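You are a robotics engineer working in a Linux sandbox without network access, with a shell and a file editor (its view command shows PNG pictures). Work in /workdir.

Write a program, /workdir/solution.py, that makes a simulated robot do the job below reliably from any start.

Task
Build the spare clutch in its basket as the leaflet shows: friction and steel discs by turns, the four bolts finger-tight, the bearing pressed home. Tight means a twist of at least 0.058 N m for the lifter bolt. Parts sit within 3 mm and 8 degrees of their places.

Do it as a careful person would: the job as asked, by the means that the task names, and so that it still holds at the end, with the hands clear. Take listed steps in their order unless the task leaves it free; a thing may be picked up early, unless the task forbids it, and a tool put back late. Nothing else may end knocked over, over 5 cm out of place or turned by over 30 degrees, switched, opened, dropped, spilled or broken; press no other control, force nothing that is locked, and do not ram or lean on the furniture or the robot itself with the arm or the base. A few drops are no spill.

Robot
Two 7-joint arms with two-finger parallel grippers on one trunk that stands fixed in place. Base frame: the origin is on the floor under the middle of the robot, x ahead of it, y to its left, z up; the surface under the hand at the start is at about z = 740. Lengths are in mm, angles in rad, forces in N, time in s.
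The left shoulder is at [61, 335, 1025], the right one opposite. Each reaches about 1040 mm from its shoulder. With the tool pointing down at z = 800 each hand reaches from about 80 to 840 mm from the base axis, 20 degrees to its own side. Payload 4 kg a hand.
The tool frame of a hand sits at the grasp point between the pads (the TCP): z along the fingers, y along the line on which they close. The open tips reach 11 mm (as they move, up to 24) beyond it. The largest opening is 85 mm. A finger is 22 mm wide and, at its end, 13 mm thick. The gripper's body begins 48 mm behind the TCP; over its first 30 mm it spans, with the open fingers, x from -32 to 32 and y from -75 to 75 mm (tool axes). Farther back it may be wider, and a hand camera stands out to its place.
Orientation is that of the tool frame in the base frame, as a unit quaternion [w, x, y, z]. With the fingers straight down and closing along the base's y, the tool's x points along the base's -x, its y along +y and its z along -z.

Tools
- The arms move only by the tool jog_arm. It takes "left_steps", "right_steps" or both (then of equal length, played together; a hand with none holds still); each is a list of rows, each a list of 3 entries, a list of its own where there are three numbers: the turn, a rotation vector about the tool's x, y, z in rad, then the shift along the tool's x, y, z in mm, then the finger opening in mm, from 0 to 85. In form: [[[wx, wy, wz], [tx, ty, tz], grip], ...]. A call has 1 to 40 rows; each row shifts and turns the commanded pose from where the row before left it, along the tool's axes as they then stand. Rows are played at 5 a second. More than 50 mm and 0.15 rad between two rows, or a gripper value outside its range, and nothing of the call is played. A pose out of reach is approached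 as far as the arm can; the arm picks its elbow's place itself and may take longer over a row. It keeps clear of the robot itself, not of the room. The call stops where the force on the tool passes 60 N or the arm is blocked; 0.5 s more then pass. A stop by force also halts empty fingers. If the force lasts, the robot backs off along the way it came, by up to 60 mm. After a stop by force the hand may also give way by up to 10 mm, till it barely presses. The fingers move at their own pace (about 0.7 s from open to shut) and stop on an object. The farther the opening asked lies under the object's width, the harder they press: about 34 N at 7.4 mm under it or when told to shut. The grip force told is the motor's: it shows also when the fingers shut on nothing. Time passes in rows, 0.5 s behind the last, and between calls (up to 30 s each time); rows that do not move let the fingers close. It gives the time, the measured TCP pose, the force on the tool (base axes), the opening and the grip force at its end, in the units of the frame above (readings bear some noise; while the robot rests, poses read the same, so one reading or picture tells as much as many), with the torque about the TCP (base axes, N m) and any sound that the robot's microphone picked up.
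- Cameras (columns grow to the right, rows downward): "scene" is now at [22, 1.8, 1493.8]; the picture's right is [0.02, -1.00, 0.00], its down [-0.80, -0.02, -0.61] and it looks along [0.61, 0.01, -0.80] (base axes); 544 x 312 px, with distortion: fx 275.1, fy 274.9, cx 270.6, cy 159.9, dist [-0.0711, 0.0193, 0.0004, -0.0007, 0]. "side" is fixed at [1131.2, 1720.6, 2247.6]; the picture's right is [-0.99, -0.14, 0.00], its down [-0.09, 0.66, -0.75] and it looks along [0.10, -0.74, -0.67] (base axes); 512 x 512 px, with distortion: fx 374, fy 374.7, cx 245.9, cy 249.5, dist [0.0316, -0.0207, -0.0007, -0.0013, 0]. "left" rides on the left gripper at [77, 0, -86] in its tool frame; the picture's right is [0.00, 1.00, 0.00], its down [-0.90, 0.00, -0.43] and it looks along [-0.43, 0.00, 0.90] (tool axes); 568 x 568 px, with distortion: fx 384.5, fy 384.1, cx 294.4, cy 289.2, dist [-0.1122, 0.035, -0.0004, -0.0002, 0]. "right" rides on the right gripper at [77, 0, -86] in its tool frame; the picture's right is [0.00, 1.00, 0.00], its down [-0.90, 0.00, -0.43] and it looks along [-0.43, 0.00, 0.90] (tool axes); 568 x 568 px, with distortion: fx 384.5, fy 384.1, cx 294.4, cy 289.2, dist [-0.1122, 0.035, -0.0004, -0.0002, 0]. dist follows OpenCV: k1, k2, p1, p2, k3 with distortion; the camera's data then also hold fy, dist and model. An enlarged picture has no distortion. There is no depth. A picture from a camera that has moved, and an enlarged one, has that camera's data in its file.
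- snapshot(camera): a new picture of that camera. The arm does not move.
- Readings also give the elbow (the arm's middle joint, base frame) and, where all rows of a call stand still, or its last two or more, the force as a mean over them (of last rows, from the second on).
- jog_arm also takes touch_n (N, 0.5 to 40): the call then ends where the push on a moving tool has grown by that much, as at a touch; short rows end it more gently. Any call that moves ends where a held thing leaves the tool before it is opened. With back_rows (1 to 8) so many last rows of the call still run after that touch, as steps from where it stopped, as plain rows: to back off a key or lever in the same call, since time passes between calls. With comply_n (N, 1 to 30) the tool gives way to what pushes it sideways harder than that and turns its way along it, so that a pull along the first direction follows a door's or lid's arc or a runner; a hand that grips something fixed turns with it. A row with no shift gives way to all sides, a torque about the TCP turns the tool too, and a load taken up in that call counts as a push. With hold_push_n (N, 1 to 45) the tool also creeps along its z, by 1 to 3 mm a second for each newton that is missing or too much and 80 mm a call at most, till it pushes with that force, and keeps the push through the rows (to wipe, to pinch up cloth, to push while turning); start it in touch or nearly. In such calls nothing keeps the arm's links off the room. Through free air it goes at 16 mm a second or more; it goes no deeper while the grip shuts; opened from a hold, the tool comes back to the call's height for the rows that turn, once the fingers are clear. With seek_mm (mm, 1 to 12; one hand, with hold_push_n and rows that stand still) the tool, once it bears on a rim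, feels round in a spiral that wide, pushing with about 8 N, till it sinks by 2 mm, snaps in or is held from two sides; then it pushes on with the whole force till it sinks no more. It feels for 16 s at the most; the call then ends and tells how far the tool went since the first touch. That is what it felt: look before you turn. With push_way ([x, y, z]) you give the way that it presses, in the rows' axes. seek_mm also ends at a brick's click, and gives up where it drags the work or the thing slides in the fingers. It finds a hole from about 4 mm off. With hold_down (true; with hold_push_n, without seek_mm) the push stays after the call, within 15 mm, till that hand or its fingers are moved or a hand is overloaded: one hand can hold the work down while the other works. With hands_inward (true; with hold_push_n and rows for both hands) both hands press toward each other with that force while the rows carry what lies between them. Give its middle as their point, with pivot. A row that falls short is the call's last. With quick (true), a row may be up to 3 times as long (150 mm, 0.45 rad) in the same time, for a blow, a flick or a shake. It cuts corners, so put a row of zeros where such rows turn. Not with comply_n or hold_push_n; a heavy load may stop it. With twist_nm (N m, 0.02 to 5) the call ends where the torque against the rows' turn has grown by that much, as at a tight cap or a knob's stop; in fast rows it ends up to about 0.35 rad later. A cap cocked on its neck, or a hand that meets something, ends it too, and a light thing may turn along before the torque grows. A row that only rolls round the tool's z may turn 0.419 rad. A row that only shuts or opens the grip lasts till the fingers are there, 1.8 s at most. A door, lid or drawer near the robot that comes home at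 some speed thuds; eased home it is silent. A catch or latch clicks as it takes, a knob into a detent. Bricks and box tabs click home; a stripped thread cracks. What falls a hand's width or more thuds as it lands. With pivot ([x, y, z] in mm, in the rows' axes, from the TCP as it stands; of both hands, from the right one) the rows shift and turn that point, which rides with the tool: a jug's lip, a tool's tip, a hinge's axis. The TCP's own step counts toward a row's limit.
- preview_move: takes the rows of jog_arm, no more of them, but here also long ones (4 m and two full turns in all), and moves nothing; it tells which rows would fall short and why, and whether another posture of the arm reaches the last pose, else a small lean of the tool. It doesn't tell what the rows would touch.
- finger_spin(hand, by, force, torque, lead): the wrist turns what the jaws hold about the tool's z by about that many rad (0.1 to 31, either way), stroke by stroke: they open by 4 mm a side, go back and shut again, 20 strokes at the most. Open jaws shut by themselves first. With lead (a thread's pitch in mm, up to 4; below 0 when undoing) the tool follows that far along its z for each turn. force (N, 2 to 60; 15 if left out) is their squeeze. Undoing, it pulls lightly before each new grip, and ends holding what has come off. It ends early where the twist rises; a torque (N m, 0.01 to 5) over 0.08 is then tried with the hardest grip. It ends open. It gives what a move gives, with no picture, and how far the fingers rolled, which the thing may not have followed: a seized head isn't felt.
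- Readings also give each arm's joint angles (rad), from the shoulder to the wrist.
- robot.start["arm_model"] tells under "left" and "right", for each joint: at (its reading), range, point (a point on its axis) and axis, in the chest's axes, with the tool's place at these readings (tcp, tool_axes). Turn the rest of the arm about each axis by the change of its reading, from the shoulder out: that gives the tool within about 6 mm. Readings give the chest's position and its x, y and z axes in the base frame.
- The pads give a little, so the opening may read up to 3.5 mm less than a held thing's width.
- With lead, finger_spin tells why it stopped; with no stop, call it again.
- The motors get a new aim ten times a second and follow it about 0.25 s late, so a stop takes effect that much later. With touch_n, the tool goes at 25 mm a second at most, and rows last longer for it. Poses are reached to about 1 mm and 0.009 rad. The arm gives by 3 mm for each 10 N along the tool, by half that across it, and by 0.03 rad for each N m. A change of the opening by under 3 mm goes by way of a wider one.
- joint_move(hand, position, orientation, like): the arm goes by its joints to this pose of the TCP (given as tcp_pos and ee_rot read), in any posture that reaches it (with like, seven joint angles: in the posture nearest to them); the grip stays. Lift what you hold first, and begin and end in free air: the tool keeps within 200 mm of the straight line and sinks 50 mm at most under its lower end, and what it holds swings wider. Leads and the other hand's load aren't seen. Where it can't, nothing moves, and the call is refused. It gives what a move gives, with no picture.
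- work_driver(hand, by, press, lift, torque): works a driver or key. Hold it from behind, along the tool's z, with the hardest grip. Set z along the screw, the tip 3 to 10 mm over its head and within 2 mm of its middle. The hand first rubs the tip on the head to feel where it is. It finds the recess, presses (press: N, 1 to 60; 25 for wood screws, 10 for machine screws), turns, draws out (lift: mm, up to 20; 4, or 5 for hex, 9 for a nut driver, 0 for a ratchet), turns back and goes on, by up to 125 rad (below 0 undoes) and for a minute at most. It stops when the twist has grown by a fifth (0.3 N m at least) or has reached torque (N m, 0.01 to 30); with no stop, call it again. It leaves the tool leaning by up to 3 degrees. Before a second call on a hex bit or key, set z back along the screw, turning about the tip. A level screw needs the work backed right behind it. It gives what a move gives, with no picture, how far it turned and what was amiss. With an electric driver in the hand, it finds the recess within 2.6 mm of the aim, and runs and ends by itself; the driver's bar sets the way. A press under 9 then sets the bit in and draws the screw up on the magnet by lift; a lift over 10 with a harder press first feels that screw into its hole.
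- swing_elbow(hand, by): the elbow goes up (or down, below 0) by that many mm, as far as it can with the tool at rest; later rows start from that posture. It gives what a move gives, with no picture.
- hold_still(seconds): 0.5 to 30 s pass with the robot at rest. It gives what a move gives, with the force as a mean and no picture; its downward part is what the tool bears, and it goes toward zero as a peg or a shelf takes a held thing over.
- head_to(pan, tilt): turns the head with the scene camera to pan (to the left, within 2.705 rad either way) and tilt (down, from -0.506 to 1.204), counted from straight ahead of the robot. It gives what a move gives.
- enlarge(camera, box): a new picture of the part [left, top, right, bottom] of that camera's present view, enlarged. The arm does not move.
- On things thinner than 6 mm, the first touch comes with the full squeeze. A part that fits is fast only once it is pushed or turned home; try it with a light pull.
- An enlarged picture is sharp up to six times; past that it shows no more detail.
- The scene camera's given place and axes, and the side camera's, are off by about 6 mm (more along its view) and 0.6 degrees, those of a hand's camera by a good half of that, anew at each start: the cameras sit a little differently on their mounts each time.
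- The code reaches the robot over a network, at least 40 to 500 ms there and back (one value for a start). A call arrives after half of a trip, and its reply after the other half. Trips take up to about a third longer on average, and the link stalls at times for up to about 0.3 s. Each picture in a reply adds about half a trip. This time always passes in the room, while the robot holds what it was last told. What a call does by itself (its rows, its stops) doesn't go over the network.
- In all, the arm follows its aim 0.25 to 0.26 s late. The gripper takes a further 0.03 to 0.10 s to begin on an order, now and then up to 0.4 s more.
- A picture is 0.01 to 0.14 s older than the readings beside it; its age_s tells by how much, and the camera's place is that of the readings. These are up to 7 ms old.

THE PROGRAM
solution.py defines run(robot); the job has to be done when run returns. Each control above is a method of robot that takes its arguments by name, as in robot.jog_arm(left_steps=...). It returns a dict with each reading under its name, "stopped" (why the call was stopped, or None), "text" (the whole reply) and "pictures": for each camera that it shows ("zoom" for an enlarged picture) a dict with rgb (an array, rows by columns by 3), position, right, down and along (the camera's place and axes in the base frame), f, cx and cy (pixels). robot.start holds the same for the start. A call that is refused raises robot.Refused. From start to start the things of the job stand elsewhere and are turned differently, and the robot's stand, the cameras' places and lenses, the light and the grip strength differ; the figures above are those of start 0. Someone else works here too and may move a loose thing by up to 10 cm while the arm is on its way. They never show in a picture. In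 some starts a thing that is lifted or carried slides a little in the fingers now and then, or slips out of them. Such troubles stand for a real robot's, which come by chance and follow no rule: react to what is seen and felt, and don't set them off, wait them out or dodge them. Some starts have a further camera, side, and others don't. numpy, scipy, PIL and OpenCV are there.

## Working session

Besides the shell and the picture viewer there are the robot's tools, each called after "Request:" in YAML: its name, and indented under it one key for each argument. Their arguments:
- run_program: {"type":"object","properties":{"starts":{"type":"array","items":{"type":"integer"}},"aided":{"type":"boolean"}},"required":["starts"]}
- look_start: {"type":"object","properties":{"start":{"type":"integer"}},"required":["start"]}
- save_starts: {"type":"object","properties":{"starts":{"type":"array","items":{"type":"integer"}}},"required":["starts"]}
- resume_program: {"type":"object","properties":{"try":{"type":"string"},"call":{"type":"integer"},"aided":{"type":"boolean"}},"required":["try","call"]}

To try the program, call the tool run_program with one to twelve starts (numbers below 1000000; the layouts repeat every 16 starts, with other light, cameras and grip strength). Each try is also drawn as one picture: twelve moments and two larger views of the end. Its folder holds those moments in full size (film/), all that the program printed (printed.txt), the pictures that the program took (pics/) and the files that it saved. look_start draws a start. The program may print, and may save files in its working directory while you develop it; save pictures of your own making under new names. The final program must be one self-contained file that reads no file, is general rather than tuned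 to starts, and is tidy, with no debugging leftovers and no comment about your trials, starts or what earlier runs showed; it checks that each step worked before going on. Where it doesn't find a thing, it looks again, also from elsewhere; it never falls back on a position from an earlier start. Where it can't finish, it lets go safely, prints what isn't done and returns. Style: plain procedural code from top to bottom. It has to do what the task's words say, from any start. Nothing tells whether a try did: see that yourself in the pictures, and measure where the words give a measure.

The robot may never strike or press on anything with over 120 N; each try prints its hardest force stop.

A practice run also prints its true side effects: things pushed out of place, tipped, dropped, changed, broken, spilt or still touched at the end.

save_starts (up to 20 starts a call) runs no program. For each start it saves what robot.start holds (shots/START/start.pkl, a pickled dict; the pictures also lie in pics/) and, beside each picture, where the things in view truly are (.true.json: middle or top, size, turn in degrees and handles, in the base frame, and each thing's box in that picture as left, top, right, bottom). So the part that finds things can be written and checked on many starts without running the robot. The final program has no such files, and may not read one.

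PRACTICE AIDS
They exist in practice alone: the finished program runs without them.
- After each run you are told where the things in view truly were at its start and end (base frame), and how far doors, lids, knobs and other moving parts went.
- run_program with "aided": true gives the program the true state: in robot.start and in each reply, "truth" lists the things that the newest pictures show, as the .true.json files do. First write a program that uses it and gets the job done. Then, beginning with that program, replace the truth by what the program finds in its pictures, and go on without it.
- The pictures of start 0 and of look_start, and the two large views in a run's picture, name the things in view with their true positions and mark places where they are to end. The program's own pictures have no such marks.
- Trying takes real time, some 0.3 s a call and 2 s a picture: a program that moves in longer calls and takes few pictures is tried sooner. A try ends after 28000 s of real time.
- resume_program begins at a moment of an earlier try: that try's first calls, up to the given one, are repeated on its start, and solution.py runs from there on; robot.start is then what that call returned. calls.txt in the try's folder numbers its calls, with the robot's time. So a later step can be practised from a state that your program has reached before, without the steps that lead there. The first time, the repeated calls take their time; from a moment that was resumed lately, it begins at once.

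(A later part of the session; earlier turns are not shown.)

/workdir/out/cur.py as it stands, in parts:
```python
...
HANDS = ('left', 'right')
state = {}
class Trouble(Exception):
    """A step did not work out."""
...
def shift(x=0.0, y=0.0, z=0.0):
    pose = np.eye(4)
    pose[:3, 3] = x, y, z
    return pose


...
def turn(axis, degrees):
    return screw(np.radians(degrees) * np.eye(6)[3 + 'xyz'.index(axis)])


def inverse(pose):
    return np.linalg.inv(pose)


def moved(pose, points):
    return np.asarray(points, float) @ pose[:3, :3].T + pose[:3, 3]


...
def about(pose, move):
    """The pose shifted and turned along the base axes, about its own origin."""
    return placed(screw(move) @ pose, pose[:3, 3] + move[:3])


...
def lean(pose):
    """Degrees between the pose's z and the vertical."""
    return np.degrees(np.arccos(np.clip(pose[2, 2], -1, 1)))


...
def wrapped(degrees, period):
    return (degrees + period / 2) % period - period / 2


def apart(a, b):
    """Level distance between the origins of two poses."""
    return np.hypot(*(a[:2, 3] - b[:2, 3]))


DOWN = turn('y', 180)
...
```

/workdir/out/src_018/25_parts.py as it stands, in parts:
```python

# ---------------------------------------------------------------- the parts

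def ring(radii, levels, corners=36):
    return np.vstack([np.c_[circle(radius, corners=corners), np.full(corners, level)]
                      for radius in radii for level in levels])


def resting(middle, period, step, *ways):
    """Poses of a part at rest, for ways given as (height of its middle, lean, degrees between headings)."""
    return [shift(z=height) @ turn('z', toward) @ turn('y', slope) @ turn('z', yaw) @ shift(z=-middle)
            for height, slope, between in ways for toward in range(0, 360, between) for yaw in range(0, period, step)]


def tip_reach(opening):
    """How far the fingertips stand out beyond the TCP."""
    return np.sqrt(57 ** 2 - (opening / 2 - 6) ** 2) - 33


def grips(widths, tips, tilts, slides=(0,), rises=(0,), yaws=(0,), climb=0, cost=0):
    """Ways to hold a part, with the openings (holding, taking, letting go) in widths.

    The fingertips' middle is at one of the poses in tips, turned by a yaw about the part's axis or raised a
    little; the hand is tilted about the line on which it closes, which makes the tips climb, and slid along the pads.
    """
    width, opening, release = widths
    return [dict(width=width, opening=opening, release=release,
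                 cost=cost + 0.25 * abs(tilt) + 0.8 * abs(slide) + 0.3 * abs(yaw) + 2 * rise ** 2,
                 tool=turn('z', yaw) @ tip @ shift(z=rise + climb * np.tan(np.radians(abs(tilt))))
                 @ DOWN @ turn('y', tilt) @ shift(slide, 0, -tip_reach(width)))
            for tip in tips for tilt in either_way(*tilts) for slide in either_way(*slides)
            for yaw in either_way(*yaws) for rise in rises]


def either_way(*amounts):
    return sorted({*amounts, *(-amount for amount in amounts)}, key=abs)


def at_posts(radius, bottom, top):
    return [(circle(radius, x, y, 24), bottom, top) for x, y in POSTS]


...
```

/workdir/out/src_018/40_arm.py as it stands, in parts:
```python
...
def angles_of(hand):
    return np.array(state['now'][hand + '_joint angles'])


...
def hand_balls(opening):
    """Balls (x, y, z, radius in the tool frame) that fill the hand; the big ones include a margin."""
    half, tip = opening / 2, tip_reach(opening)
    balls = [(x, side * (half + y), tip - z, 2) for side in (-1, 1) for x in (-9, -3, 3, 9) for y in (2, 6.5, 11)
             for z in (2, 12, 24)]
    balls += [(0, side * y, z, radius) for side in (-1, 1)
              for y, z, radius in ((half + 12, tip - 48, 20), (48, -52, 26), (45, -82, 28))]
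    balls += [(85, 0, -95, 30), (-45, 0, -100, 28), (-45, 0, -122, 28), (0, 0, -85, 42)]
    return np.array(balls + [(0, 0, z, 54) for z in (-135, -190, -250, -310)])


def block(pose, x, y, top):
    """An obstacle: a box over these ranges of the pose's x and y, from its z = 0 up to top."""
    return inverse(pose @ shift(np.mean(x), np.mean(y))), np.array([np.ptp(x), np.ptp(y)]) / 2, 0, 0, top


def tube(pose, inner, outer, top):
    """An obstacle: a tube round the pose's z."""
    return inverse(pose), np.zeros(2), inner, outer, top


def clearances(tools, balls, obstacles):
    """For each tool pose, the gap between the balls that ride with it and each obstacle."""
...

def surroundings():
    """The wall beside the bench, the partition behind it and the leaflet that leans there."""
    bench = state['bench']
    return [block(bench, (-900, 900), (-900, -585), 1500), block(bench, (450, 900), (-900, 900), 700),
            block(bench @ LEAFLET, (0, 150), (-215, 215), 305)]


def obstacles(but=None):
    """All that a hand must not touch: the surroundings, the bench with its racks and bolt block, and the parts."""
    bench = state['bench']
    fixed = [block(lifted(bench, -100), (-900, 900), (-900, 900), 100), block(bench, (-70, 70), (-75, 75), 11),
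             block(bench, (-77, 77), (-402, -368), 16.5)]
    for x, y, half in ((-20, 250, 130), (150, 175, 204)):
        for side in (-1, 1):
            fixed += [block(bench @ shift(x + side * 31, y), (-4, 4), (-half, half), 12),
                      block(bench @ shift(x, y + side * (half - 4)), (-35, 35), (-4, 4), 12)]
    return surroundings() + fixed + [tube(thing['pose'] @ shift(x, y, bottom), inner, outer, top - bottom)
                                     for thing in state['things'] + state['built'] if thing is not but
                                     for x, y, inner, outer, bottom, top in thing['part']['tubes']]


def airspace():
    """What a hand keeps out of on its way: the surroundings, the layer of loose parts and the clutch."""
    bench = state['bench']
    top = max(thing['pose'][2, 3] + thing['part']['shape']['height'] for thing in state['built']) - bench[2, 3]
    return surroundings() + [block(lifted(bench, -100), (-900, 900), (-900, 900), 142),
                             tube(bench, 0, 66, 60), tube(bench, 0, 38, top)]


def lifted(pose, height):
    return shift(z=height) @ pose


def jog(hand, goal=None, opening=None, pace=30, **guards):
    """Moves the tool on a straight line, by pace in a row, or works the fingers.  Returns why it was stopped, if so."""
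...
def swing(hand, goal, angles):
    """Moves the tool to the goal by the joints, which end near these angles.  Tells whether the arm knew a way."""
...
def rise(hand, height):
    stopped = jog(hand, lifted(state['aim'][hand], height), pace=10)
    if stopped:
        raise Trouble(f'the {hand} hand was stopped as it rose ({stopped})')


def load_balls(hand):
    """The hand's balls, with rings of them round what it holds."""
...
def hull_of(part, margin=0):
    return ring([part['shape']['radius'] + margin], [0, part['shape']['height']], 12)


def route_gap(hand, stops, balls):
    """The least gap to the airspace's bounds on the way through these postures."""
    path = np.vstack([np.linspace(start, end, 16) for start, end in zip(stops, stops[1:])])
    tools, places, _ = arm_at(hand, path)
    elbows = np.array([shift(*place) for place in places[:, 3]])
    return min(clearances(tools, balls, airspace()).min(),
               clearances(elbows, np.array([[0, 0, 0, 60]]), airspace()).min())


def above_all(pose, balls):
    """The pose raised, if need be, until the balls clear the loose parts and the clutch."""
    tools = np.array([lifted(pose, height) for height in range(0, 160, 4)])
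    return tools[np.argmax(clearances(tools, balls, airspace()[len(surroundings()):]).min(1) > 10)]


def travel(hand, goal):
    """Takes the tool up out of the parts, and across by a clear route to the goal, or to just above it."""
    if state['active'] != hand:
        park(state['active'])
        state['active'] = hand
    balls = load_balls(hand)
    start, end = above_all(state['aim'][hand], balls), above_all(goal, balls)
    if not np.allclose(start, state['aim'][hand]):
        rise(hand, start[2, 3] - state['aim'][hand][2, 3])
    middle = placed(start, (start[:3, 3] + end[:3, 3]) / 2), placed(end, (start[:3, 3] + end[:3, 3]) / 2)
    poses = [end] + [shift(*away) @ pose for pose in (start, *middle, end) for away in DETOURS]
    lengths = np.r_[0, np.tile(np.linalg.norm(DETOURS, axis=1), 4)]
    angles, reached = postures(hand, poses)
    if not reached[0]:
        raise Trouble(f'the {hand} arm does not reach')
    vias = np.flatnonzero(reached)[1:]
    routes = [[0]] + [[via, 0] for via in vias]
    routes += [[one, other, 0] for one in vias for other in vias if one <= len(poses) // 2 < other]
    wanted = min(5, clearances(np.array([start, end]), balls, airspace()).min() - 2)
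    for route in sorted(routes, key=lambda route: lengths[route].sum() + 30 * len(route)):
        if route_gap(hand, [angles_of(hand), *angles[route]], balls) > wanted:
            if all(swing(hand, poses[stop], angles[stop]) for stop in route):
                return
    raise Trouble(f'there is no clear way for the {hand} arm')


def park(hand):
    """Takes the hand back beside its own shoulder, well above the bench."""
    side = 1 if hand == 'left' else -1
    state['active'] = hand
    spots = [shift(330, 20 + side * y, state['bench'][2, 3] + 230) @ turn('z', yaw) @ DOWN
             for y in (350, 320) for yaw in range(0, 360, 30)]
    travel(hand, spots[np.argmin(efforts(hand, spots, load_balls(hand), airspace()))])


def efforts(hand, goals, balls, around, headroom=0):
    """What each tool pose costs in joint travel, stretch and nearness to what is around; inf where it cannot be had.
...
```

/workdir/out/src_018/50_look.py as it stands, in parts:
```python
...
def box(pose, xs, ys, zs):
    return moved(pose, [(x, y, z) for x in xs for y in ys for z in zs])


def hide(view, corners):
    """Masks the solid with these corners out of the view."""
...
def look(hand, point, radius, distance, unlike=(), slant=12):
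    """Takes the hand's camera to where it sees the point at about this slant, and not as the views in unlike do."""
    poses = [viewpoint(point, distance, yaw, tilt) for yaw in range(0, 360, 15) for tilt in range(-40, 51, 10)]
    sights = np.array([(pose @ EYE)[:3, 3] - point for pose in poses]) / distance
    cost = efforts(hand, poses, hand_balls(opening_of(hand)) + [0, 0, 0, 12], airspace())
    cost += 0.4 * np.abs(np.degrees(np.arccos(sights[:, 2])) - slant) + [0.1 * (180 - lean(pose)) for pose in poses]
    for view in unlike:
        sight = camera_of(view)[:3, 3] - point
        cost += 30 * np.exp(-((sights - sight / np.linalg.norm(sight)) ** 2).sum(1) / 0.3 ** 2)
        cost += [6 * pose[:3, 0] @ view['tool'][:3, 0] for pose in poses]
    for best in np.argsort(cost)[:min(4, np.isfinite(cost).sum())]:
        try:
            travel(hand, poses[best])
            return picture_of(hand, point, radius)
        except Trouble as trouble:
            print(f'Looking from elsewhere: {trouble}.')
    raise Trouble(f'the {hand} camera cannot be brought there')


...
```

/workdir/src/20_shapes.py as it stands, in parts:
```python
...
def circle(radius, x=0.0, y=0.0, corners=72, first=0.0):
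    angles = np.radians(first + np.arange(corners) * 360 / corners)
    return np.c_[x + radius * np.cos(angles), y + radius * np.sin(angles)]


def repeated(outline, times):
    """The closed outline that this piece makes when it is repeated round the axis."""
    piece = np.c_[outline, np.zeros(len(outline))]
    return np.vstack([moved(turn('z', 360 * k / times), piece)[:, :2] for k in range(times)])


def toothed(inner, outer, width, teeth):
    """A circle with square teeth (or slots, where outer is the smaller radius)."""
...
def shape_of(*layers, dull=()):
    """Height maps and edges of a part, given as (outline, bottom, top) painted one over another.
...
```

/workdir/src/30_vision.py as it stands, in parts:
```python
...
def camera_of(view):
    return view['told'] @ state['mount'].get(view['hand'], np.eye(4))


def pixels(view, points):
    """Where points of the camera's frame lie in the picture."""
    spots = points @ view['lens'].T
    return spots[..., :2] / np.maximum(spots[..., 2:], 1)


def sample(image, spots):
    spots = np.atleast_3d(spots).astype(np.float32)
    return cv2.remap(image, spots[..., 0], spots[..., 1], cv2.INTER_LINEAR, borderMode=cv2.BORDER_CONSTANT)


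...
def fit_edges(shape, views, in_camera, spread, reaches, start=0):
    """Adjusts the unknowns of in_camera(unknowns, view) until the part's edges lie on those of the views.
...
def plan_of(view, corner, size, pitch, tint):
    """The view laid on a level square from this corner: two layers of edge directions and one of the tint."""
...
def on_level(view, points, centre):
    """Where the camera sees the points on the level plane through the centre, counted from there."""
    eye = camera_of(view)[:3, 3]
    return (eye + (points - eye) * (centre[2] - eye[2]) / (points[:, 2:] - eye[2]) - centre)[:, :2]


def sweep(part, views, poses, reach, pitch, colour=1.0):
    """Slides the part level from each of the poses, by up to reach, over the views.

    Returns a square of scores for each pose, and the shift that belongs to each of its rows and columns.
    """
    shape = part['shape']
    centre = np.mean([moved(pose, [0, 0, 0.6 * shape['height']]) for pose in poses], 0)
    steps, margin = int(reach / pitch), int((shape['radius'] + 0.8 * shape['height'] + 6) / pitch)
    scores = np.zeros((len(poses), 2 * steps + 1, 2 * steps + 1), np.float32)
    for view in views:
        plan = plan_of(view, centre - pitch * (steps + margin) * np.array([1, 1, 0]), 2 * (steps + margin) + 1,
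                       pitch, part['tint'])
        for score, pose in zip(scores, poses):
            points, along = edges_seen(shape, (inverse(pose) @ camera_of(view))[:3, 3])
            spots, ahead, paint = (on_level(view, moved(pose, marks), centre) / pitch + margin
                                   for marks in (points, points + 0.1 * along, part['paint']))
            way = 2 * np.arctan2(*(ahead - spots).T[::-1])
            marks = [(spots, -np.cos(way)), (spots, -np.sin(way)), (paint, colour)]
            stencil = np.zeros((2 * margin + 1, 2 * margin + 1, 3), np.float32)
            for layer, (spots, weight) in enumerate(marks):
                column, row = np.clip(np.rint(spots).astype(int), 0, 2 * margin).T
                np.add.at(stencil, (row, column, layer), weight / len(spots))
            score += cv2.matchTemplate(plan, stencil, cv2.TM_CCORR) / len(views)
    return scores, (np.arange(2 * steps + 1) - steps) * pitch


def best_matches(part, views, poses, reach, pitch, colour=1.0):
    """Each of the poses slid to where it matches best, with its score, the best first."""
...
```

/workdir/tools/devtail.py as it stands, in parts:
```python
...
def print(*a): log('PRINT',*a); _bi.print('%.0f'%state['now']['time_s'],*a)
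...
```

```bash
cd /workdir; python - <<'E'
def sub(f,*pairs):
    s=open(f).read()
    for a,b in pairs:
        assert s.count(a)==1,(f,s.count(a),a)
        s=s.replace(a,b)
    open(f,'w').write(s)
s=open('src/25_parts.py').read()
head='''

# ---------------------------------------------------------------- the parts

def ring(radii, levels, corners=36):
    return np.vstack([np.c_[circle(radius, corners=corners), np.full(corners, level)]
                      for radius in radii for level in levels])


def resting(middle, period, step, *ways):
    """Poses of a part at rest, for ways given as (height of its middle, lean, degrees between headings)."""
    return [shift(z=height) @ turn('z', toward) @ turn('y', slope) @ turn('z', yaw) @ shift(z=-middle)
            for height, slope, between in ways for toward in range(0, 360, between) for yaw in range(0, period, step)]


def tumbled(middle, period, step, slopes, between):
    """Poses of a part with its middle at the origin that lean every way by these slopes."""
    counts = [max(1, round(360 * np.sin(np.radians(slope)) / between)) for slope in slopes]
    return resting(middle, period, step, *[(0, slope, -(-360 // count)) for slope, count in zip(slopes, counts)])


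def tip_reach(opening):
    """How far the fingertips stand out beyond the TCP."""
    return np.sqrt(57 ** 2 - (opening / 2 - 6) ** 2) - 33


def grips(widths, tips, tilts, slides=(0,), rises=(0,), yaws=(0,), climb=0, sink=0, cost=0):
    """Ways to hold a part, with the openings (holding, taking, letting go) in widths.

    The fingertips' middle is at one of the poses in tips, turned by a yaw about the part's axis or raised a little.
    The hand is tilted about the line on which it closes, which makes the tips climb, slid along the pads and sunk in.
    """
    width, opening, release = widths
    return [dict(width=width, opening=opening, release=release,
                 cost=cost + 0.25 * abs(tilt) + 0.8 * abs(slide) + 0.3 * abs(yaw) + 2 * rise ** 2,
                 tool=turn('z', yaw) @ tip @ shift(z=rise + climb * np.tan(np.radians(abs(tilt))))
                 @ DOWN @ turn('y', tilt) @ shift(slide, 0, sink - tip_reach(width)))
            for tip in tips for tilt in either_way(*tilts) for slide in either_way(*slides)
            for yaw in either_way(*yaws) for rise in rises]


def either_way(*amounts):
    return sorted({*amounts, *(-amount for amount in amounts)}, key=abs)


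def at_posts(radius, bottom, top):
    return [(circle(radius, x, y, 24), bottom, top) for x, y in POSTS]


POSTS = circle(27, corners=4, first=45)
TILTS, SLIDES = (0, 12, 24, 36, 48), (0, 3.5, 7)
RED, ORANGE, SEAL, GOLD, BLUE = (1, -0.27), (1, -0.02), (1, -0.17), (1, 0.34), (-1, 0.0)
LEAFLET = shift(243) @ turn('y', 29)
FOOT = np.array([[70, -75], [70, 75], [-70, 75], [-70, -75]])
LOBE = np.vstack([[[21, 0]], circle(9.45, *POSTS[0], corners=24, first=-22.5)[:10]])
CENTRE_LAYERS = (circle(52), 11, 13.7), (circle(39.1), 0, 4), (circle(13.2), 0, 24), (circle(8.6), 0, 0)
ON_RACK = (13, 0, 360), (1, 0, 360), (8, 9, 45)

# What is known of each part:
#   shape, tint, paint   its edges, its colour and the points that show the colour
#   glimpse              the score that is worth a closer look
#   lies, tumbles        the poses in which it may lie on the table, and those in which it may land elsewhere
#   tubes                (x, y, inner, outer, bottom, top) that fill it, as an obstacle
#   period, two_ended    the degrees after which it looks the same, and whether it does so upside down
#   grips, makeshifts    the ways to hold it for its seat, and further ones that will do to move it aside
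#   entry, drop          the height over the bench at which it enters, and how far over its seat it may be let go
#   play, lean           how far beside its seat and how slanted it may end
BASKET = dict(
    shape=shape_of((FOOT, 0, 6), (circle(66), 0, 30), (circle(60), 0, 60), (circle(52), 0, 38),
                   (circle(8.25), 0, 57.5), (circle(6.7), 0, 59.5),
                   *[(circle(5.7, x, y, 6, 30), 0, 10.7) for x in (-59, 59) for y in (-64, 64)], dull=(1, 2, 3)),
    tint=RED, paint=np.array([[x, y, 6] for x in range(-66, 67, 6) for y in range(-72, 73, 6) if np.hypot(x, y) > 72]),
    tubes=[(0, 0, 0, 67, 0, 38), (0, 0, 54, 59, 0, 60), (0, 0, 0, 8.3, 0, 60)])
PLATE = dict(
    name='four-post plate',
    shape=shape_of((circle(52), 0, 5), (circle(8.6), 0, 0), *at_posts(5.5, 0, 40), *at_posts(3, 0, 25)),
    tint=None, paint=ring([48], [5]), glimpse=0.3,
    lies=resting(20, 90, 6, (20, 0, 360)), tumbles=tumbled(20, 90, 23, (0, 10, 20, 30), 11),
    tubes=[(0, 0, 0, 52, 0, 5)] + [(x, y, 0, 5.5, 0, 40) for x, y in POSTS], period=90,
    grips=grips((65, 78, 72), [shift(z=22) @ turn('z', 45)], TILTS[:4]),
    makeshifts=grips((49, 80, 70), [shift(z=22)], TILTS, yaws=(0, 15, 30)),
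    entry=60, drop=0, play=2.4, lean=2.5)
FRICTION = dict(
    name='friction disc', shape=shape_of((toothed(53, 58, 11, 8), 0, 3), (circle(43.1), 0, 0)),
    tint=ORANGE, paint=ring([46, 50], [3]), glimpse=0.8,
    lies=resting(1.5, 45, 9, *ON_RACK), tumbles=tumbled(1.5, 45, 23, range(0, 61, 10), 11),
    tubes=[(0, 0, 43, 58, 0, 3)], period=45,
    grips=grips((15, 24, 21), [shift(0, y, -4) for y in (-50, 50)], (0, 8, 16, 24), rises=(0, 2, 4.2),
                yaws=(0, 4, 8, 12), climb=-4),
    makeshifts=grips((12, 26, 22), [shift(0, y, 0) for y in (-49, 49)], TILTS, yaws=(0, 11, 22), sink=3),
    entry=60, drop=26, play=2.4, lean=2.5)
STEEL = dict(
    name='steel disc', shape=shape_of((circle(53), 0, 1.6), (circle(42.5), 0, 0)),
    tint=None, paint=ring([48], [1.6]), glimpse=0.3,
    lies=resting(0.8, 15, 15, *ON_RACK), tumbles=tumbled(0.8, 15, 15, range(0, 61, 7), 8),
    tubes=[(0, 0, 42.5, 53, 0, 1.6)], period=15,
    grips=grips((10.7, 21, 17), [shift(0, y, -3) for y in (-47.5, 47.5)], (0, 6, 12, 18), rises=(0, 1.6, 3.2),
                yaws=(0, 5), climb=-4),
    makeshifts=grips((10.7, 21, 17), [shift(0, y, 0) for y in (-47.5, 47.5)], TILTS[2:], sink=3),
    entry=60, drop=22, play=2.4, lean=2.5)
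CENTRE = dict(
    name='clutch centre', shape=shape_of(*CENTRE_LAYERS, *at_posts(6.25, 0, 0)),
    tint=None, paint=ring([46], [14]), glimpse=0.3,
    lies=resting(12, 90, 6, (12, 0, 360)), tumbles=tumbled(12, 90, 23, (0, 10, 20, 30, 40), 11),
    tubes=[(0, 0, 0, 52, 0, 4), (0, 0, 39, 52, 0, 14), (0, 0, 0, 13.2, 0, 24)], period=90,
    grips=grips((26.5, 42, 34), [shift(z=10)], TILTS[:4], SLIDES, climb=5),
    makeshifts=grips((26.5, 38, 34), [shift(z=12)], TILTS, yaws=(0, 15, 30, 45), climb=5),
    entry=78, drop=3, play=2.4, lean=2.5)
CORE = dict(shape=shape_of(*CENTRE_LAYERS, *at_posts(5.5, 0, 34), *at_posts(3, 0, 19)), tubes=[])
SPRING = dict(
    name='spring', shape=shape_of((circle(8.85, corners=36), 0, 32), (circle(6.4, corners=36), 0, 0)),
    tint=BLUE, paint=ring([7.5], [4, 12, 20, 28], 12), glimpse=0.8,
    lies=resting(16, 15, 15, (16, 0, 360), (9, 90, 10)), tumbles=tumbled(16, 15, 15, range(0, 91, 15), 15),
    tubes=[(0, 0, 0, 9, 0, 32)], period=15, two_ended=True,
    grips=grips((17.5, 32, 24), [shift(z=22)], TILTS, SLIDES, (0, 2.5))
    + grips((17.5, 28, 24), [shift(z=26)], (60, 75, 90), sink=7, cost=6),
    makeshifts=grips((17.5, 24, 24), [shift(z=z) for z in (16, 24, 32)], range(0, 91, 15), sink=4),
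    entry=78, drop=14, play=2.4, lean=7)
LIFTER = dict(
    name='lifter plate',
    shape=shape_of((repeated(LOBE, 4), 5, 9), (circle(14.9), 0, 3), (circle(10), 0, 0), *at_posts(3.45, 0, 0)),
    tint=GOLD, paint=np.vstack([ring([18], [9], 16), ring([33], [9], 8)[1::2]]), glimpse=0.8,
    lies=resting(4.5, 90, 6, (4.5, 0, 360)), tumbles=tumbled(4.5, 90, 15, (0, 15, 30, 45), 16),
    tubes=[(0, 0, 0, 18, 0, 9)] + [(k * x, k * y, 0, r, 5, 9) for x, y in POSTS for k, r in ((1, 9.5), (0.6, 13))],
    period=90,
    grips=grips((51.3, 66, 60), [shift(z=2.5)], (0, 6, 12))
    + grips((72, 84, 80), [shift(z=3.5) @ turn('z', 45)], TILTS, SLIDES, climb=3, cost=6),
    makeshifts=grips((60, 84, 80), [shift(z=3.5)], TILTS, SLIDES, yaws=(0, 15, 30), climb=3),
    entry=80, drop=1, play=1.4, lean=3.5)
BOLT = dict(
    name='bolt', shape=shape_of((circle(6.4, corners=36), 11.6, 13.1), (circle(5.65, corners=6), 11.6, 21.3),
                                (circle(2.95, corners=24), 0, 21.3)),
    tint='dark', paint=ring([3.5], [13, 16, 19], 8), glimpse=0.6,
    lies=resting(13, 60, 15, (13, 0, 360))
    + resting(13, 60, 30, (12, 27, 30), (6.5, 73, 12), (6.3, 99, 12), (8.3, 180, 360)),
    tumbles=tumbled(10.6, 60, 60, range(0, 181, 20), 18),
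    tubes=[(0, 0, 0, 6.4, 0, 13.1), (0, 0, 0, 5.7, 0, 21.3)], period=60,
    grips=grips((10, 24, 18), [shift(z=13.8)], TILTS, SLIDES, (0, 2.5), (0, 15, 30), climb=3.5)
    + grips((10, 24, 18), [shift(z=23)], (60, 73, 86, 99), yaws=(0, 15, 30), sink=5, cost=6),
    makeshifts=grips((10, 20, 18), [shift(z=z) for z in (6, 16, 22)], range(0, 151, 15), yaws=(0, 15, 30), sink=4),
    entry=84, drop=2, play=2.4, lean=12)
BEARING = dict(
    name='bearing',
    shape=shape_of((circle(13.8), 0, 8), (circle(11.5), 0, 7.7), (circle(8.2), 0, 8), (circle(6), 0, 0)),
    tint=SEAL, paint=ring([9.8], [8], 24), glimpse=0.8,
    lies=resting(4, 15, 15, (4, 0, 360)), tumbles=tumbled(4, 15, 15, range(0, 91, 15), 15),
    tubes=[(0, 0, 0, 14, 0, 8)], period=15, two_ended=True,
    grips=grips((27, 42, 34), [shift(z=2.5)], TILTS, SLIDES, climb=3),
    makeshifts=grips((27, 36, 34), [shift(z=z) for z in (4, 8)], range(0, 91, 15), SLIDES, sink=3),
    entry=84, drop=2, play=2.4, lean=25)
PARTS = CENTRE, PLATE, FRICTION, STEEL, LIFTER, SPRING, BEARING, BOLT
'''
open('src/25_parts.py','w').write(head)

sub('src/30_vision.py',
("def sweep(part, views, poses, reach, pitch, colour=1.0):\n    \"\"\"Slides the part level from each of the poses, by up to reach, over the views.",
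 "def sweep(part, views, poses, reach, pitch, colour=1.0):\n    \"\"\"Slides the part level from each of the poses, by up to reach, over the views; colour weighs its tint."),
("int((shape['radius'] + 0.8 * shape['height'] + 6) / pitch)","int((1.15 * shape['radius'] + 0.8 * shape['height'] + 4) / pitch)"))

sub('src/40_arm.py',
("""    balls += [(85, 0, -95, 30), (-45, 0, -100, 28), (-45, 0, -122, 28), (0, 0, -85, 42)]
    return np.array(balls + [(0, 0, z, 54) for z in (-135, -190, -250, -310)])""",
"""    balls += [(-45, y, z, 28) for y in (-20, 20) for z in (-100, -122)] + [(85, 0, -95, 30), (0, 0, -85, 42)]
    return np.array(balls + [(0, 0, z, radius) for z, radius in ((-135, 54), (-190, 54), (-250, 60), (-310, 60))])"""),
('''def surroundings():
    """The wall beside the bench, the partition behind it and the leaflet that leans there."""
    bench = state['bench']
    return [block(bench, (-900, 900), (-900, -585), 1500), block(bench, (450, 900), (-900, 900), 700),
            block(bench @ LEAFLET, (0, 150), (-215, 215), 305)]


def obstacles(but=None):
    """All that a hand must not touch: the surroundings, the bench with its racks and bolt block, and the parts."""
    bench = state['bench']
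    fixed = [block(lifted(bench, -100), (-900, 900), (-900, 900), 100), block(bench, (-70, 70), (-75, 75), 11),
             block(bench, (-77, 77), (-402, -368), 16.5)]
''','''def rest_of(hand):
    """Where the hand waits while the other one works: beside its own shoulder, well above the bench."""
    return shift(330, 360 if hand == 'left' else -320, state['bench'][2, 3] + 230)


def surroundings(hand):
    """The wall beside the bench, the partition behind it, the leaflet that leans there and the other hand."""
    bench, other = state['bench'], HANDS[hand == 'left']
    return [block(bench, (-900, 900), (-900, -568), 1500), block(bench, (450, 900), (-900, 900), 700),
            block(bench @ LEAFLET, (0, 150), (-215, 215), 305), tube(lifted(rest_of(other), -50), 0, 120, 600)]


def obstacles(hand, but=None):
    """All that a hand must not touch: the surroundings, the bench with its racks and bolt block, and the parts."""
    bench = state['bench']
    fixed = [block(lifted(bench, -100), (-900, 900), (-900, 900), 100), block(bench, (-70, 70), (-75, 75), 6),
             block(bench, (-77, 77), (-402, -368), 17.6)]
    fixed += [tube(bench @ shift(x, y), 0, 6, 11) for x in (-59, 59) for y in (-64, 64)]
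'''),
('''    return surroundings() + fixed + [tube(thing['pose'] @ shift(x, y, bottom), inner, outer, top - bottom)
                                     for thing in state['things'] + state['built'] if thing is not but
                                     for x, y, inner, outer, bottom, top in thing['part']['tubes']]


def airspace():
    """What a hand keeps out of on its way: the surroundings, the layer of loose parts and the clutch."""
    bench = state['bench']
    top = max(thing['pose'][2, 3] + thing['part']['shape']['height'] for thing in state['built']) - bench[2, 3]
    return surroundings() + [block(lifted(bench, -100), (-900, 900), (-900, 900), 142),
                             tube(bench, 0, 66, 60), tube(bench, 0, 38, top)]
''','''    return surroundings(hand) + fixed + [tube(thing['pose'] @ shift(x, y, bottom), inner, outer, top - bottom)
                                         for thing in state['things'] + state['built'] if thing is not but
                                         for x, y, inner, outer, bottom, top in thing['part']['tubes']]


def clutch_top():
    """The height of what is built, over the bench."""
    tops = [thing['pose'][2, 3] + thing['part']['shape']['height'] for thing in state['built']]
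    return max(tops) - state['bench'][2, 3]


def work_layer():
    """The layer of loose parts on the bench, and the clutch that stands out of it."""
    bench = state['bench']
    return [block(lifted(bench, -100), (-900, 900), (-900, 900), 142),
            tube(bench, 0, 66, 60), tube(bench, 0, 38, clutch_top())]


def airspace(hand):
    """What a hand keeps out of on its way."""
    return surroundings(hand) + work_layer()
'''),
('''    stopped = jog(hand, lifted(state['aim'][hand], height), pace=10)
    if stopped:
        raise Trouble(f'the {hand} hand was stopped as it rose ({stopped})')
''','''    """Takes the tool straight up.  After a push this needs more than one go, as the arm first gives the push up."""
    goal = lifted(state['aim'][hand], height)
    for _ in range(3):
        stopped = jog(hand, goal, pace=10)
        if stopped:
            raise Trouble(f'the {hand} hand was stopped as it rose ({stopped})')
        if state['aim'][hand] is goal:
            break
'''),
('''    return min(clearances(tools, balls, airspace()).min(),
               clearances(elbows, np.array([[0, 0, 0, 60]]), airspace()).min())''','''    return min(clearances(tools, balls, airspace(hand)).min(),
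               clearances(elbows, np.array([[0, 0, 0, 60]]), airspace(hand)).min())'''),
("airspace()[len(surroundings()):]","work_layer()"),
('''    wanted = min(5, clearances(np.array([start, end]), balls, airspace()).min() - 2)
    for route in sorted(routes, key=lambda route: lengths[route].sum() + 30 * len(route)):
        if route_gap(hand, [angles_of(hand), *angles[route]], balls) > wanted:
            if all(swing(hand, poses[stop], angles[stop]) for stop in route):
                return
''','''    wanted, refusals = min(5, clearances(np.array([start, end]), balls, airspace(hand)).min() - 2), 0
    for route in sorted(routes, key=lambda route: lengths[route].sum() + 30 * len(route)):
        if refusals < 3 and route_gap(hand, [angles_of(hand), *angles[route]], balls) > wanted:
            if all(swing(hand, poses[stop], angles[stop]) for stop in route):
                return
            refusals += 1
'''),
('''    """Takes the hand back beside its own shoulder, well above the bench."""
    side = 1 if hand == 'left' else -1
    state['active'] = hand
    spots = [shift(330, 20 + side * y, state['bench'][2, 3] + 230) @ turn('z', yaw) @ DOWN
             for y in (350, 320) for yaw in range(0, 360, 30)]
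    travel(hand, spots[np.argmin(efforts(hand, spots, load_balls(hand), airspace()))])
''','''    state['active'] = hand
    spots = [rest_of(hand) @ shift(0, y) @ turn('z', yaw) @ DOWN for y in (0, -20, 20) for yaw in range(0, 360, 30)]
    travel(hand, spots[np.argmin(efforts(hand, spots, load_balls(hand), airspace(hand)))])
'''))
sub('src/50_look.py',("[0, 0, 0, 12], airspace())","[0, 0, 0, 12], airspace(hand))"))
E
cat > src/55_find.py <<'E'


# ---------------------------------------------------------------- finding parts

FREE = 5, 5, 4, 0.12, 0.12, 0.2
UPRIGHT = 5, 5, 0.5, 0.003, 0.003, 0.2
REGIONS = {'left': ((-125, 245), (-40, 470)), 'right': ((-125, 400), (-560, -40))}


def middle_of(part, pose):
    return moved(pose, [0, 0, part['shape']['height'] / 2])


def refine(part, pose, views, spread, first=2.5):
    """The pose adjusted, within about this spread, to the edges in the views, and how well they bear it out.

    The last view decides where the part is: one taken from another posture of the arm may be a little off.
    """
    pivot, order = shift(z=part['shape']['height'] / 2), [id(view) for view in views]

    def adjusted(move):
        return about(pose @ pivot, move[:6]) @ inverse(pivot)

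    def in_camera(move, view):
        return shift(*move[6 + 2 * order.index(id(view)):][:2]) @ inverse(camera_of(view)) @ adjusted(move)

    spread = np.r_[spread, [0.4] * (2 * len(views) - 2)]
    move, support = fit_edges(part['shape'], views, in_camera, spread, np.geomspace(first, 0.35, 7))
    return adjusted(move), support.min()


def likeness(part, pose, view):
    """How much of the part's tint shows where it should."""
    if part['tint'] is None:
        return 1.0
    middle, margin = middle_of(part, pose), int(part['shape']['radius']) + 35
    plan = plan_of(view, middle - [margin, margin, 0], 2 * margin + 1, 1, part['tint'])
    return sample(plan, on_level(view, moved(pose, part['paint']), middle)[None] + margin)[..., 2].mean()


def shows(part, pose, view):
    """Whether the colour there speaks for the part; a steel disc has to cover the friction disc under it."""
    if part is STEEL:
        return likeness(FRICTION, pose, view) < 0.4
    return part is BOLT or likeness(part, pose, view) > 0.3


def best_turn(part, pose, views, spread, count=5):
    """The best fit from this pose and from some turns of it about the part's axis."""
    count = count if part['period'] > 15 else 1
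    turns = [turn('z', wrapped(k * part['period'] / count, part['period'])) for k in range(count)]
    return best_of(refine(part, pose @ yaw, views, spread) for yaw in turns)


def best_of(fits):
    return max(fits, key=lambda fit: fit[1], default=(None, 0))


def closer(part, views, poses, reach, tries, flat=UPRIGHT):
    """The part's pose, from one of these within reach, and how well the views bear it out.

    Of each way to lie, so many matches are tried; flat is the spread for those that do not lean.
    """
    def fitted(pose, count=1):
        pose, support = best_turn(part, pose, views, flat if lean(pose) < 1 else FREE, count)
        return pose, support - 0.05 * (lean(pose) > 1)

    pitch, ways = np.clip(part['shape']['radius'] / 30, 0.6, 1.5), {}
    for _, pose in best_matches(part, views, poses, reach, pitch, 0.2 if part is BOLT else 1):
        ways.setdefault((round(lean(pose)), round(pose[2, 3]) * (lean(pose) < 1)), []).append(pose)
    best = best_of(fitted(pose) for (slope, _), poses in ways.items() for pose in poses[:tries if slope else 1])
    return fitted(best[0], 5) if tries > 1 else best


def lies_at(part, point):
    """The poses in which the part may lie at this point of the table; a bolt in its block stands 6 mm higher."""
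    x, y, _ = moved(inverse(state['bench']), point)
    level = state['bench'][2, 3] + 6 * (part is BOLT and abs(x) < 77 and abs(y + 385) < 13)
    return [shift(*point[:2], level) @ lie for lie in part['lies']]


def glimpses(part, views, poses, reach):
    """Scores and points at which the views show something like the part in one of the poses, the likeliest first."""
    pitch = np.clip(part['shape']['radius'] / 12, 1.5, 2.5)
    scores, offsets = sweep(part, views, poses, reach, pitch)
    scores, across = scores.max(0), 2 * int(part['shape']['radius'] / pitch) + 1
    peaks = scores == cv2.dilate(scores, np.ones((across, across)))
    best, middle = np.argwhere(peaks)[np.argsort(-scores[peaks])][:8], middle_of(part, poses[0])
    return [(scores[row, column], middle + [offsets[column], offsets[row], 0]) for row, column in best]


def hunt(part, views, point, reach, top):
    """The part's pose within reach of the point, however it has landed and with its middle up to top over the bench."""
    def tumbles_at(spot, heights):
        poses = [shift(*spot + [0, 0, height]) @ tumble for height in heights for tumble in part['tumbles']]
        return [pose for pose in poses if moved(pose, core)[:, 2].min() > state['bench'][2, 3] - 3]

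    core, found, spots = hull_of(part, -4), [], []
    for height in np.arange(part['shape']['height'] / 2 - 6 * (part in (BOLT, SPRING)), top, 6):
        poses = tumbles_at(np.r_[point[:2], state['bench'][2, 3]], [height])
        found += glimpses(part, views, poses, reach)[:3] if poses else []
    for _, spot in sorted(found, key=lambda glimpse: -glimpse[0]):
        if len(spots) < 5 and all(np.linalg.norm(spot - other) > 10 for other in spots):
            spots.append(spot)
    fits = [closer(part, views, tumbles_at(spot, (-3, 0, 3)), 8, 2, FREE) for spot in spots]
    return best_of(fit for fit in fits if all(shows(part, fit[0], view) for view in views))


def crowded(part, middle, others):
    """Whether a part there would be off the table, or where the basket or one of the others is."""
    x, y, _ = moved(inverse(state['bench']), middle)
    if not (-130 < x < 445 and -565 < y < 480) or np.hypot(x, y) < 66 or np.hypot(abs(x) - 59, abs(y) - 64) < 9:
        return True
    return any(np.hypot(*(middle - middle_of(other['part'], other['pose']))[:2])
               < (other['part']['tubes'][0][3] + 4 if other['part'] is part or solid(other['part']) else 0)
               for other in others)


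def solid(part):
    """Whether the part is no open ring, inside which something else might lie."""
    return not part['tubes'][0][2]


def notice(view, point, reach):
    """Brings the lists of loose things and of doubtful ones up to date with what the view shows round the point."""
    def free(thing):
        return not crowded(thing['part'], middle_of(thing['part'], thing['pose']), things)

    hide(view, box(state['bench'] @ LEAFLET, (0, 5), (-215, 215), (0, 305)))
    table, rest = shift(*point[:2], state['bench'][2, 3]), dict(view, clear=view['clear'].copy())
    things, hints = [], [hint for hint in state['hints'] if not in_sight(hint, view, point, reach)]
    for part in PARTS:
        few = [table @ lie for lie in part['lies'][::len(part['lies']) // 6 + 1]]
        for score, spot in glimpses(part, [rest], few, reach):
            if score > part['glimpse'] and not crowded(part, spot, things):
                pose, support = closer(part, [rest], lies_at(part, spot), 14, 1)
                thing = dict(part=part, pose=pose, views=[view], merit=support + 0.3 * likeness(part, pose, rest))
                if support > 0.5 and thing['merit'] > (0.72 if part['tint'] else 0.85) and free(thing):
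                    things.append(thing)
                elif thing['merit'] > (0.5 if part['tint'] else 0.62):
                    hints.append(thing)
        for thing in state['things']:
            if thing['part'] is part and free(thing) and not in_sight(thing, view, point, reach):
                things.append(thing)
        for thing in things:
            if thing['part'] is part and solid(part):
                hide(rest, moved(thing['pose'], ring([part['tubes'][0][3] + 1], [0, part['tubes'][0][5]], 12)))
    state.update(things=things, hints=list(filter(free, hints)))


def in_sight(thing, view, point, reach):
    rim = moved(inverse(camera_of(view)) @ thing['pose'], hull_of(thing['part'], 4))
    clear = sample(view['clear'], pixels(view, rim)[None])
    return clear.min() > 0.99 and np.abs(thing['pose'][:2, 3] - point[:2]).max() < reach - 15


def hand_for(point):
    """The hand on the point's side of the basket; near the middle, the one that is at work."""
    side = moved(inverse(state['bench']), point)[1]
    return state['active'] if abs(side) < 100 else HANDS[int(side < 0)]


def survey(point, distance, slant=12):
    """Looks at the table round the point and notes what lies there.  Returns the view, if one could be had."""
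    try:
        view = look(hand_for(point), point, 0.41 * distance, distance, slant=slant)
    except Trouble as trouble:
        print(f'A place was not seen: {trouble}.')
        return None
    notice(view, point, distance / 2)
    return view


def tiles(hand, pitch):
    """Points about this far apart all over the hand's side of the table, but for what is behind the leaflet."""
    xs, ys = (np.linspace(low, high, 2 * round((high - low) / pitch) + 1)[1::2] for low, high in REGIONS[hand])
    return [moved(state['bench'], [x, y, 10]) for y in ys for x in xs if x < 245 or y < -150]


def examine(part, spot):
    """The part that lies at about this spot on the table, by two close views; None if they do not show it."""
    radius = part['shape']['radius']
    view = survey(spot, 215 + 3 * radius)
    seen = [(np.hypot(*(middle_of(part, thing['pose']) - spot)[:2]), thing) for thing in state['things'] + state['hints']
            if thing['part'] is part and thing['views'][0] is view]
    if not seen or min(away for away, _ in seen) > radius + 20:
        return None
    thing = min(seen, key=lambda pair: pair[0])[1]
    spot = middle_of(part, thing['pose'])
    forget(thing)
    try:
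        views = [view, look(view['hand'], spot, radius + 40, 190 + 2 * radius, [view], 22)]
    except Trouble as trouble:
        print(f'A second view was not to be had: {trouble}.')
        views = [view]
    pose, support = closer(part, views, lies_at(part, spot), 14, 3)
    if support < 0.5 and len(views) > 1:
        pose, support = best_of([(pose, support), hunt(part, views, spot, 12 + radius / 2, 20 + radius / 2)])
    if support < 0.42 or not shows(part, pose, views[-1]):
        return None
    state['things'].append(dict(part=part, pose=pose, views=views, merit=support + 0.3))
    return state['things'][-1]


def astray_on_clutch(part):
    """The part as it lies on the clutch or close beside it, by two views; None if they do not show it."""
    point, radius, views = moved(state['bench'], [0, 0, 50]), part['shape']['radius'], []
    for _ in range(2):
        views.append(look(state['active'], point, 85 + 0.8 * radius, 215 + 1.5 * radius, views, 17))
        for thing in state['built']:
            if thing['part'] is part and solid(part):
                hide(views[-1], moved(thing['pose'], hull_of(part)))
    pose, support = hunt(part, views, point, 80, clutch_top() + 15 + part['shape']['height'] / 2)
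    return dict(part=part, pose=pose, views=views) if support > 0.4 else None


def find(part, tried):
    """A loose part of this kind, seen just now; the places in tried have led to nothing before.

    Looks where one was seen last, then round that place, then all over the table, more closely each time.
    """
    def failures(thing):
        return sum(apart(thing['pose'], pose) < 10 for pose in tried)

    def best_in(things, limit):
        things = [thing for thing in things if thing['part'] is part and failures(thing) < limit]
        return min(things, default=None,
                   key=lambda thing: 1000 * failures(thing) + apart(thing['pose'], state['bench']) - 500 * thing['merit'])

    hands = sorted(HANDS, key=lambda hand: hand != state['active'])
    searches = [(distance, slant, tiles(hand, pitch))
                for distance, slant, pitch in ((380, 12, 230), (290, 28, 170), (230, 20, 130)) for hand in hands]
    last = state['last']
    for _ in range(120):
        known = best_in(state['things'], 4)
        lead, thing = known or best_in(state['hints'], 1), None
        if lead:
            forget(lead)
            last = middle_of(part, lead['pose'])
            thing = examine(part, last)
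            tried.append(lead['pose'])
            if known:
                searches.insert(0, (380, 20, [last]))
        elif searches:
            distance, slant, points = searches[0]
            survey(points.pop(np.argmin(np.linalg.norm(np.array(points) - last, axis=1))), distance, slant)
            searches = searches[not points:]
            if not points and len(searches) in (2, 4):
                thing = astray_on_clutch(part)
        else:
            break
        if thing:
            return thing
    raise Trouble(f'no {part["name"]} is to be seen')


def forget(thing):
    for kind in ('things', 'hints'):
        state[kind] = [other for other in state[kind] if other is not thing]
E
```

```text
(no output)
```

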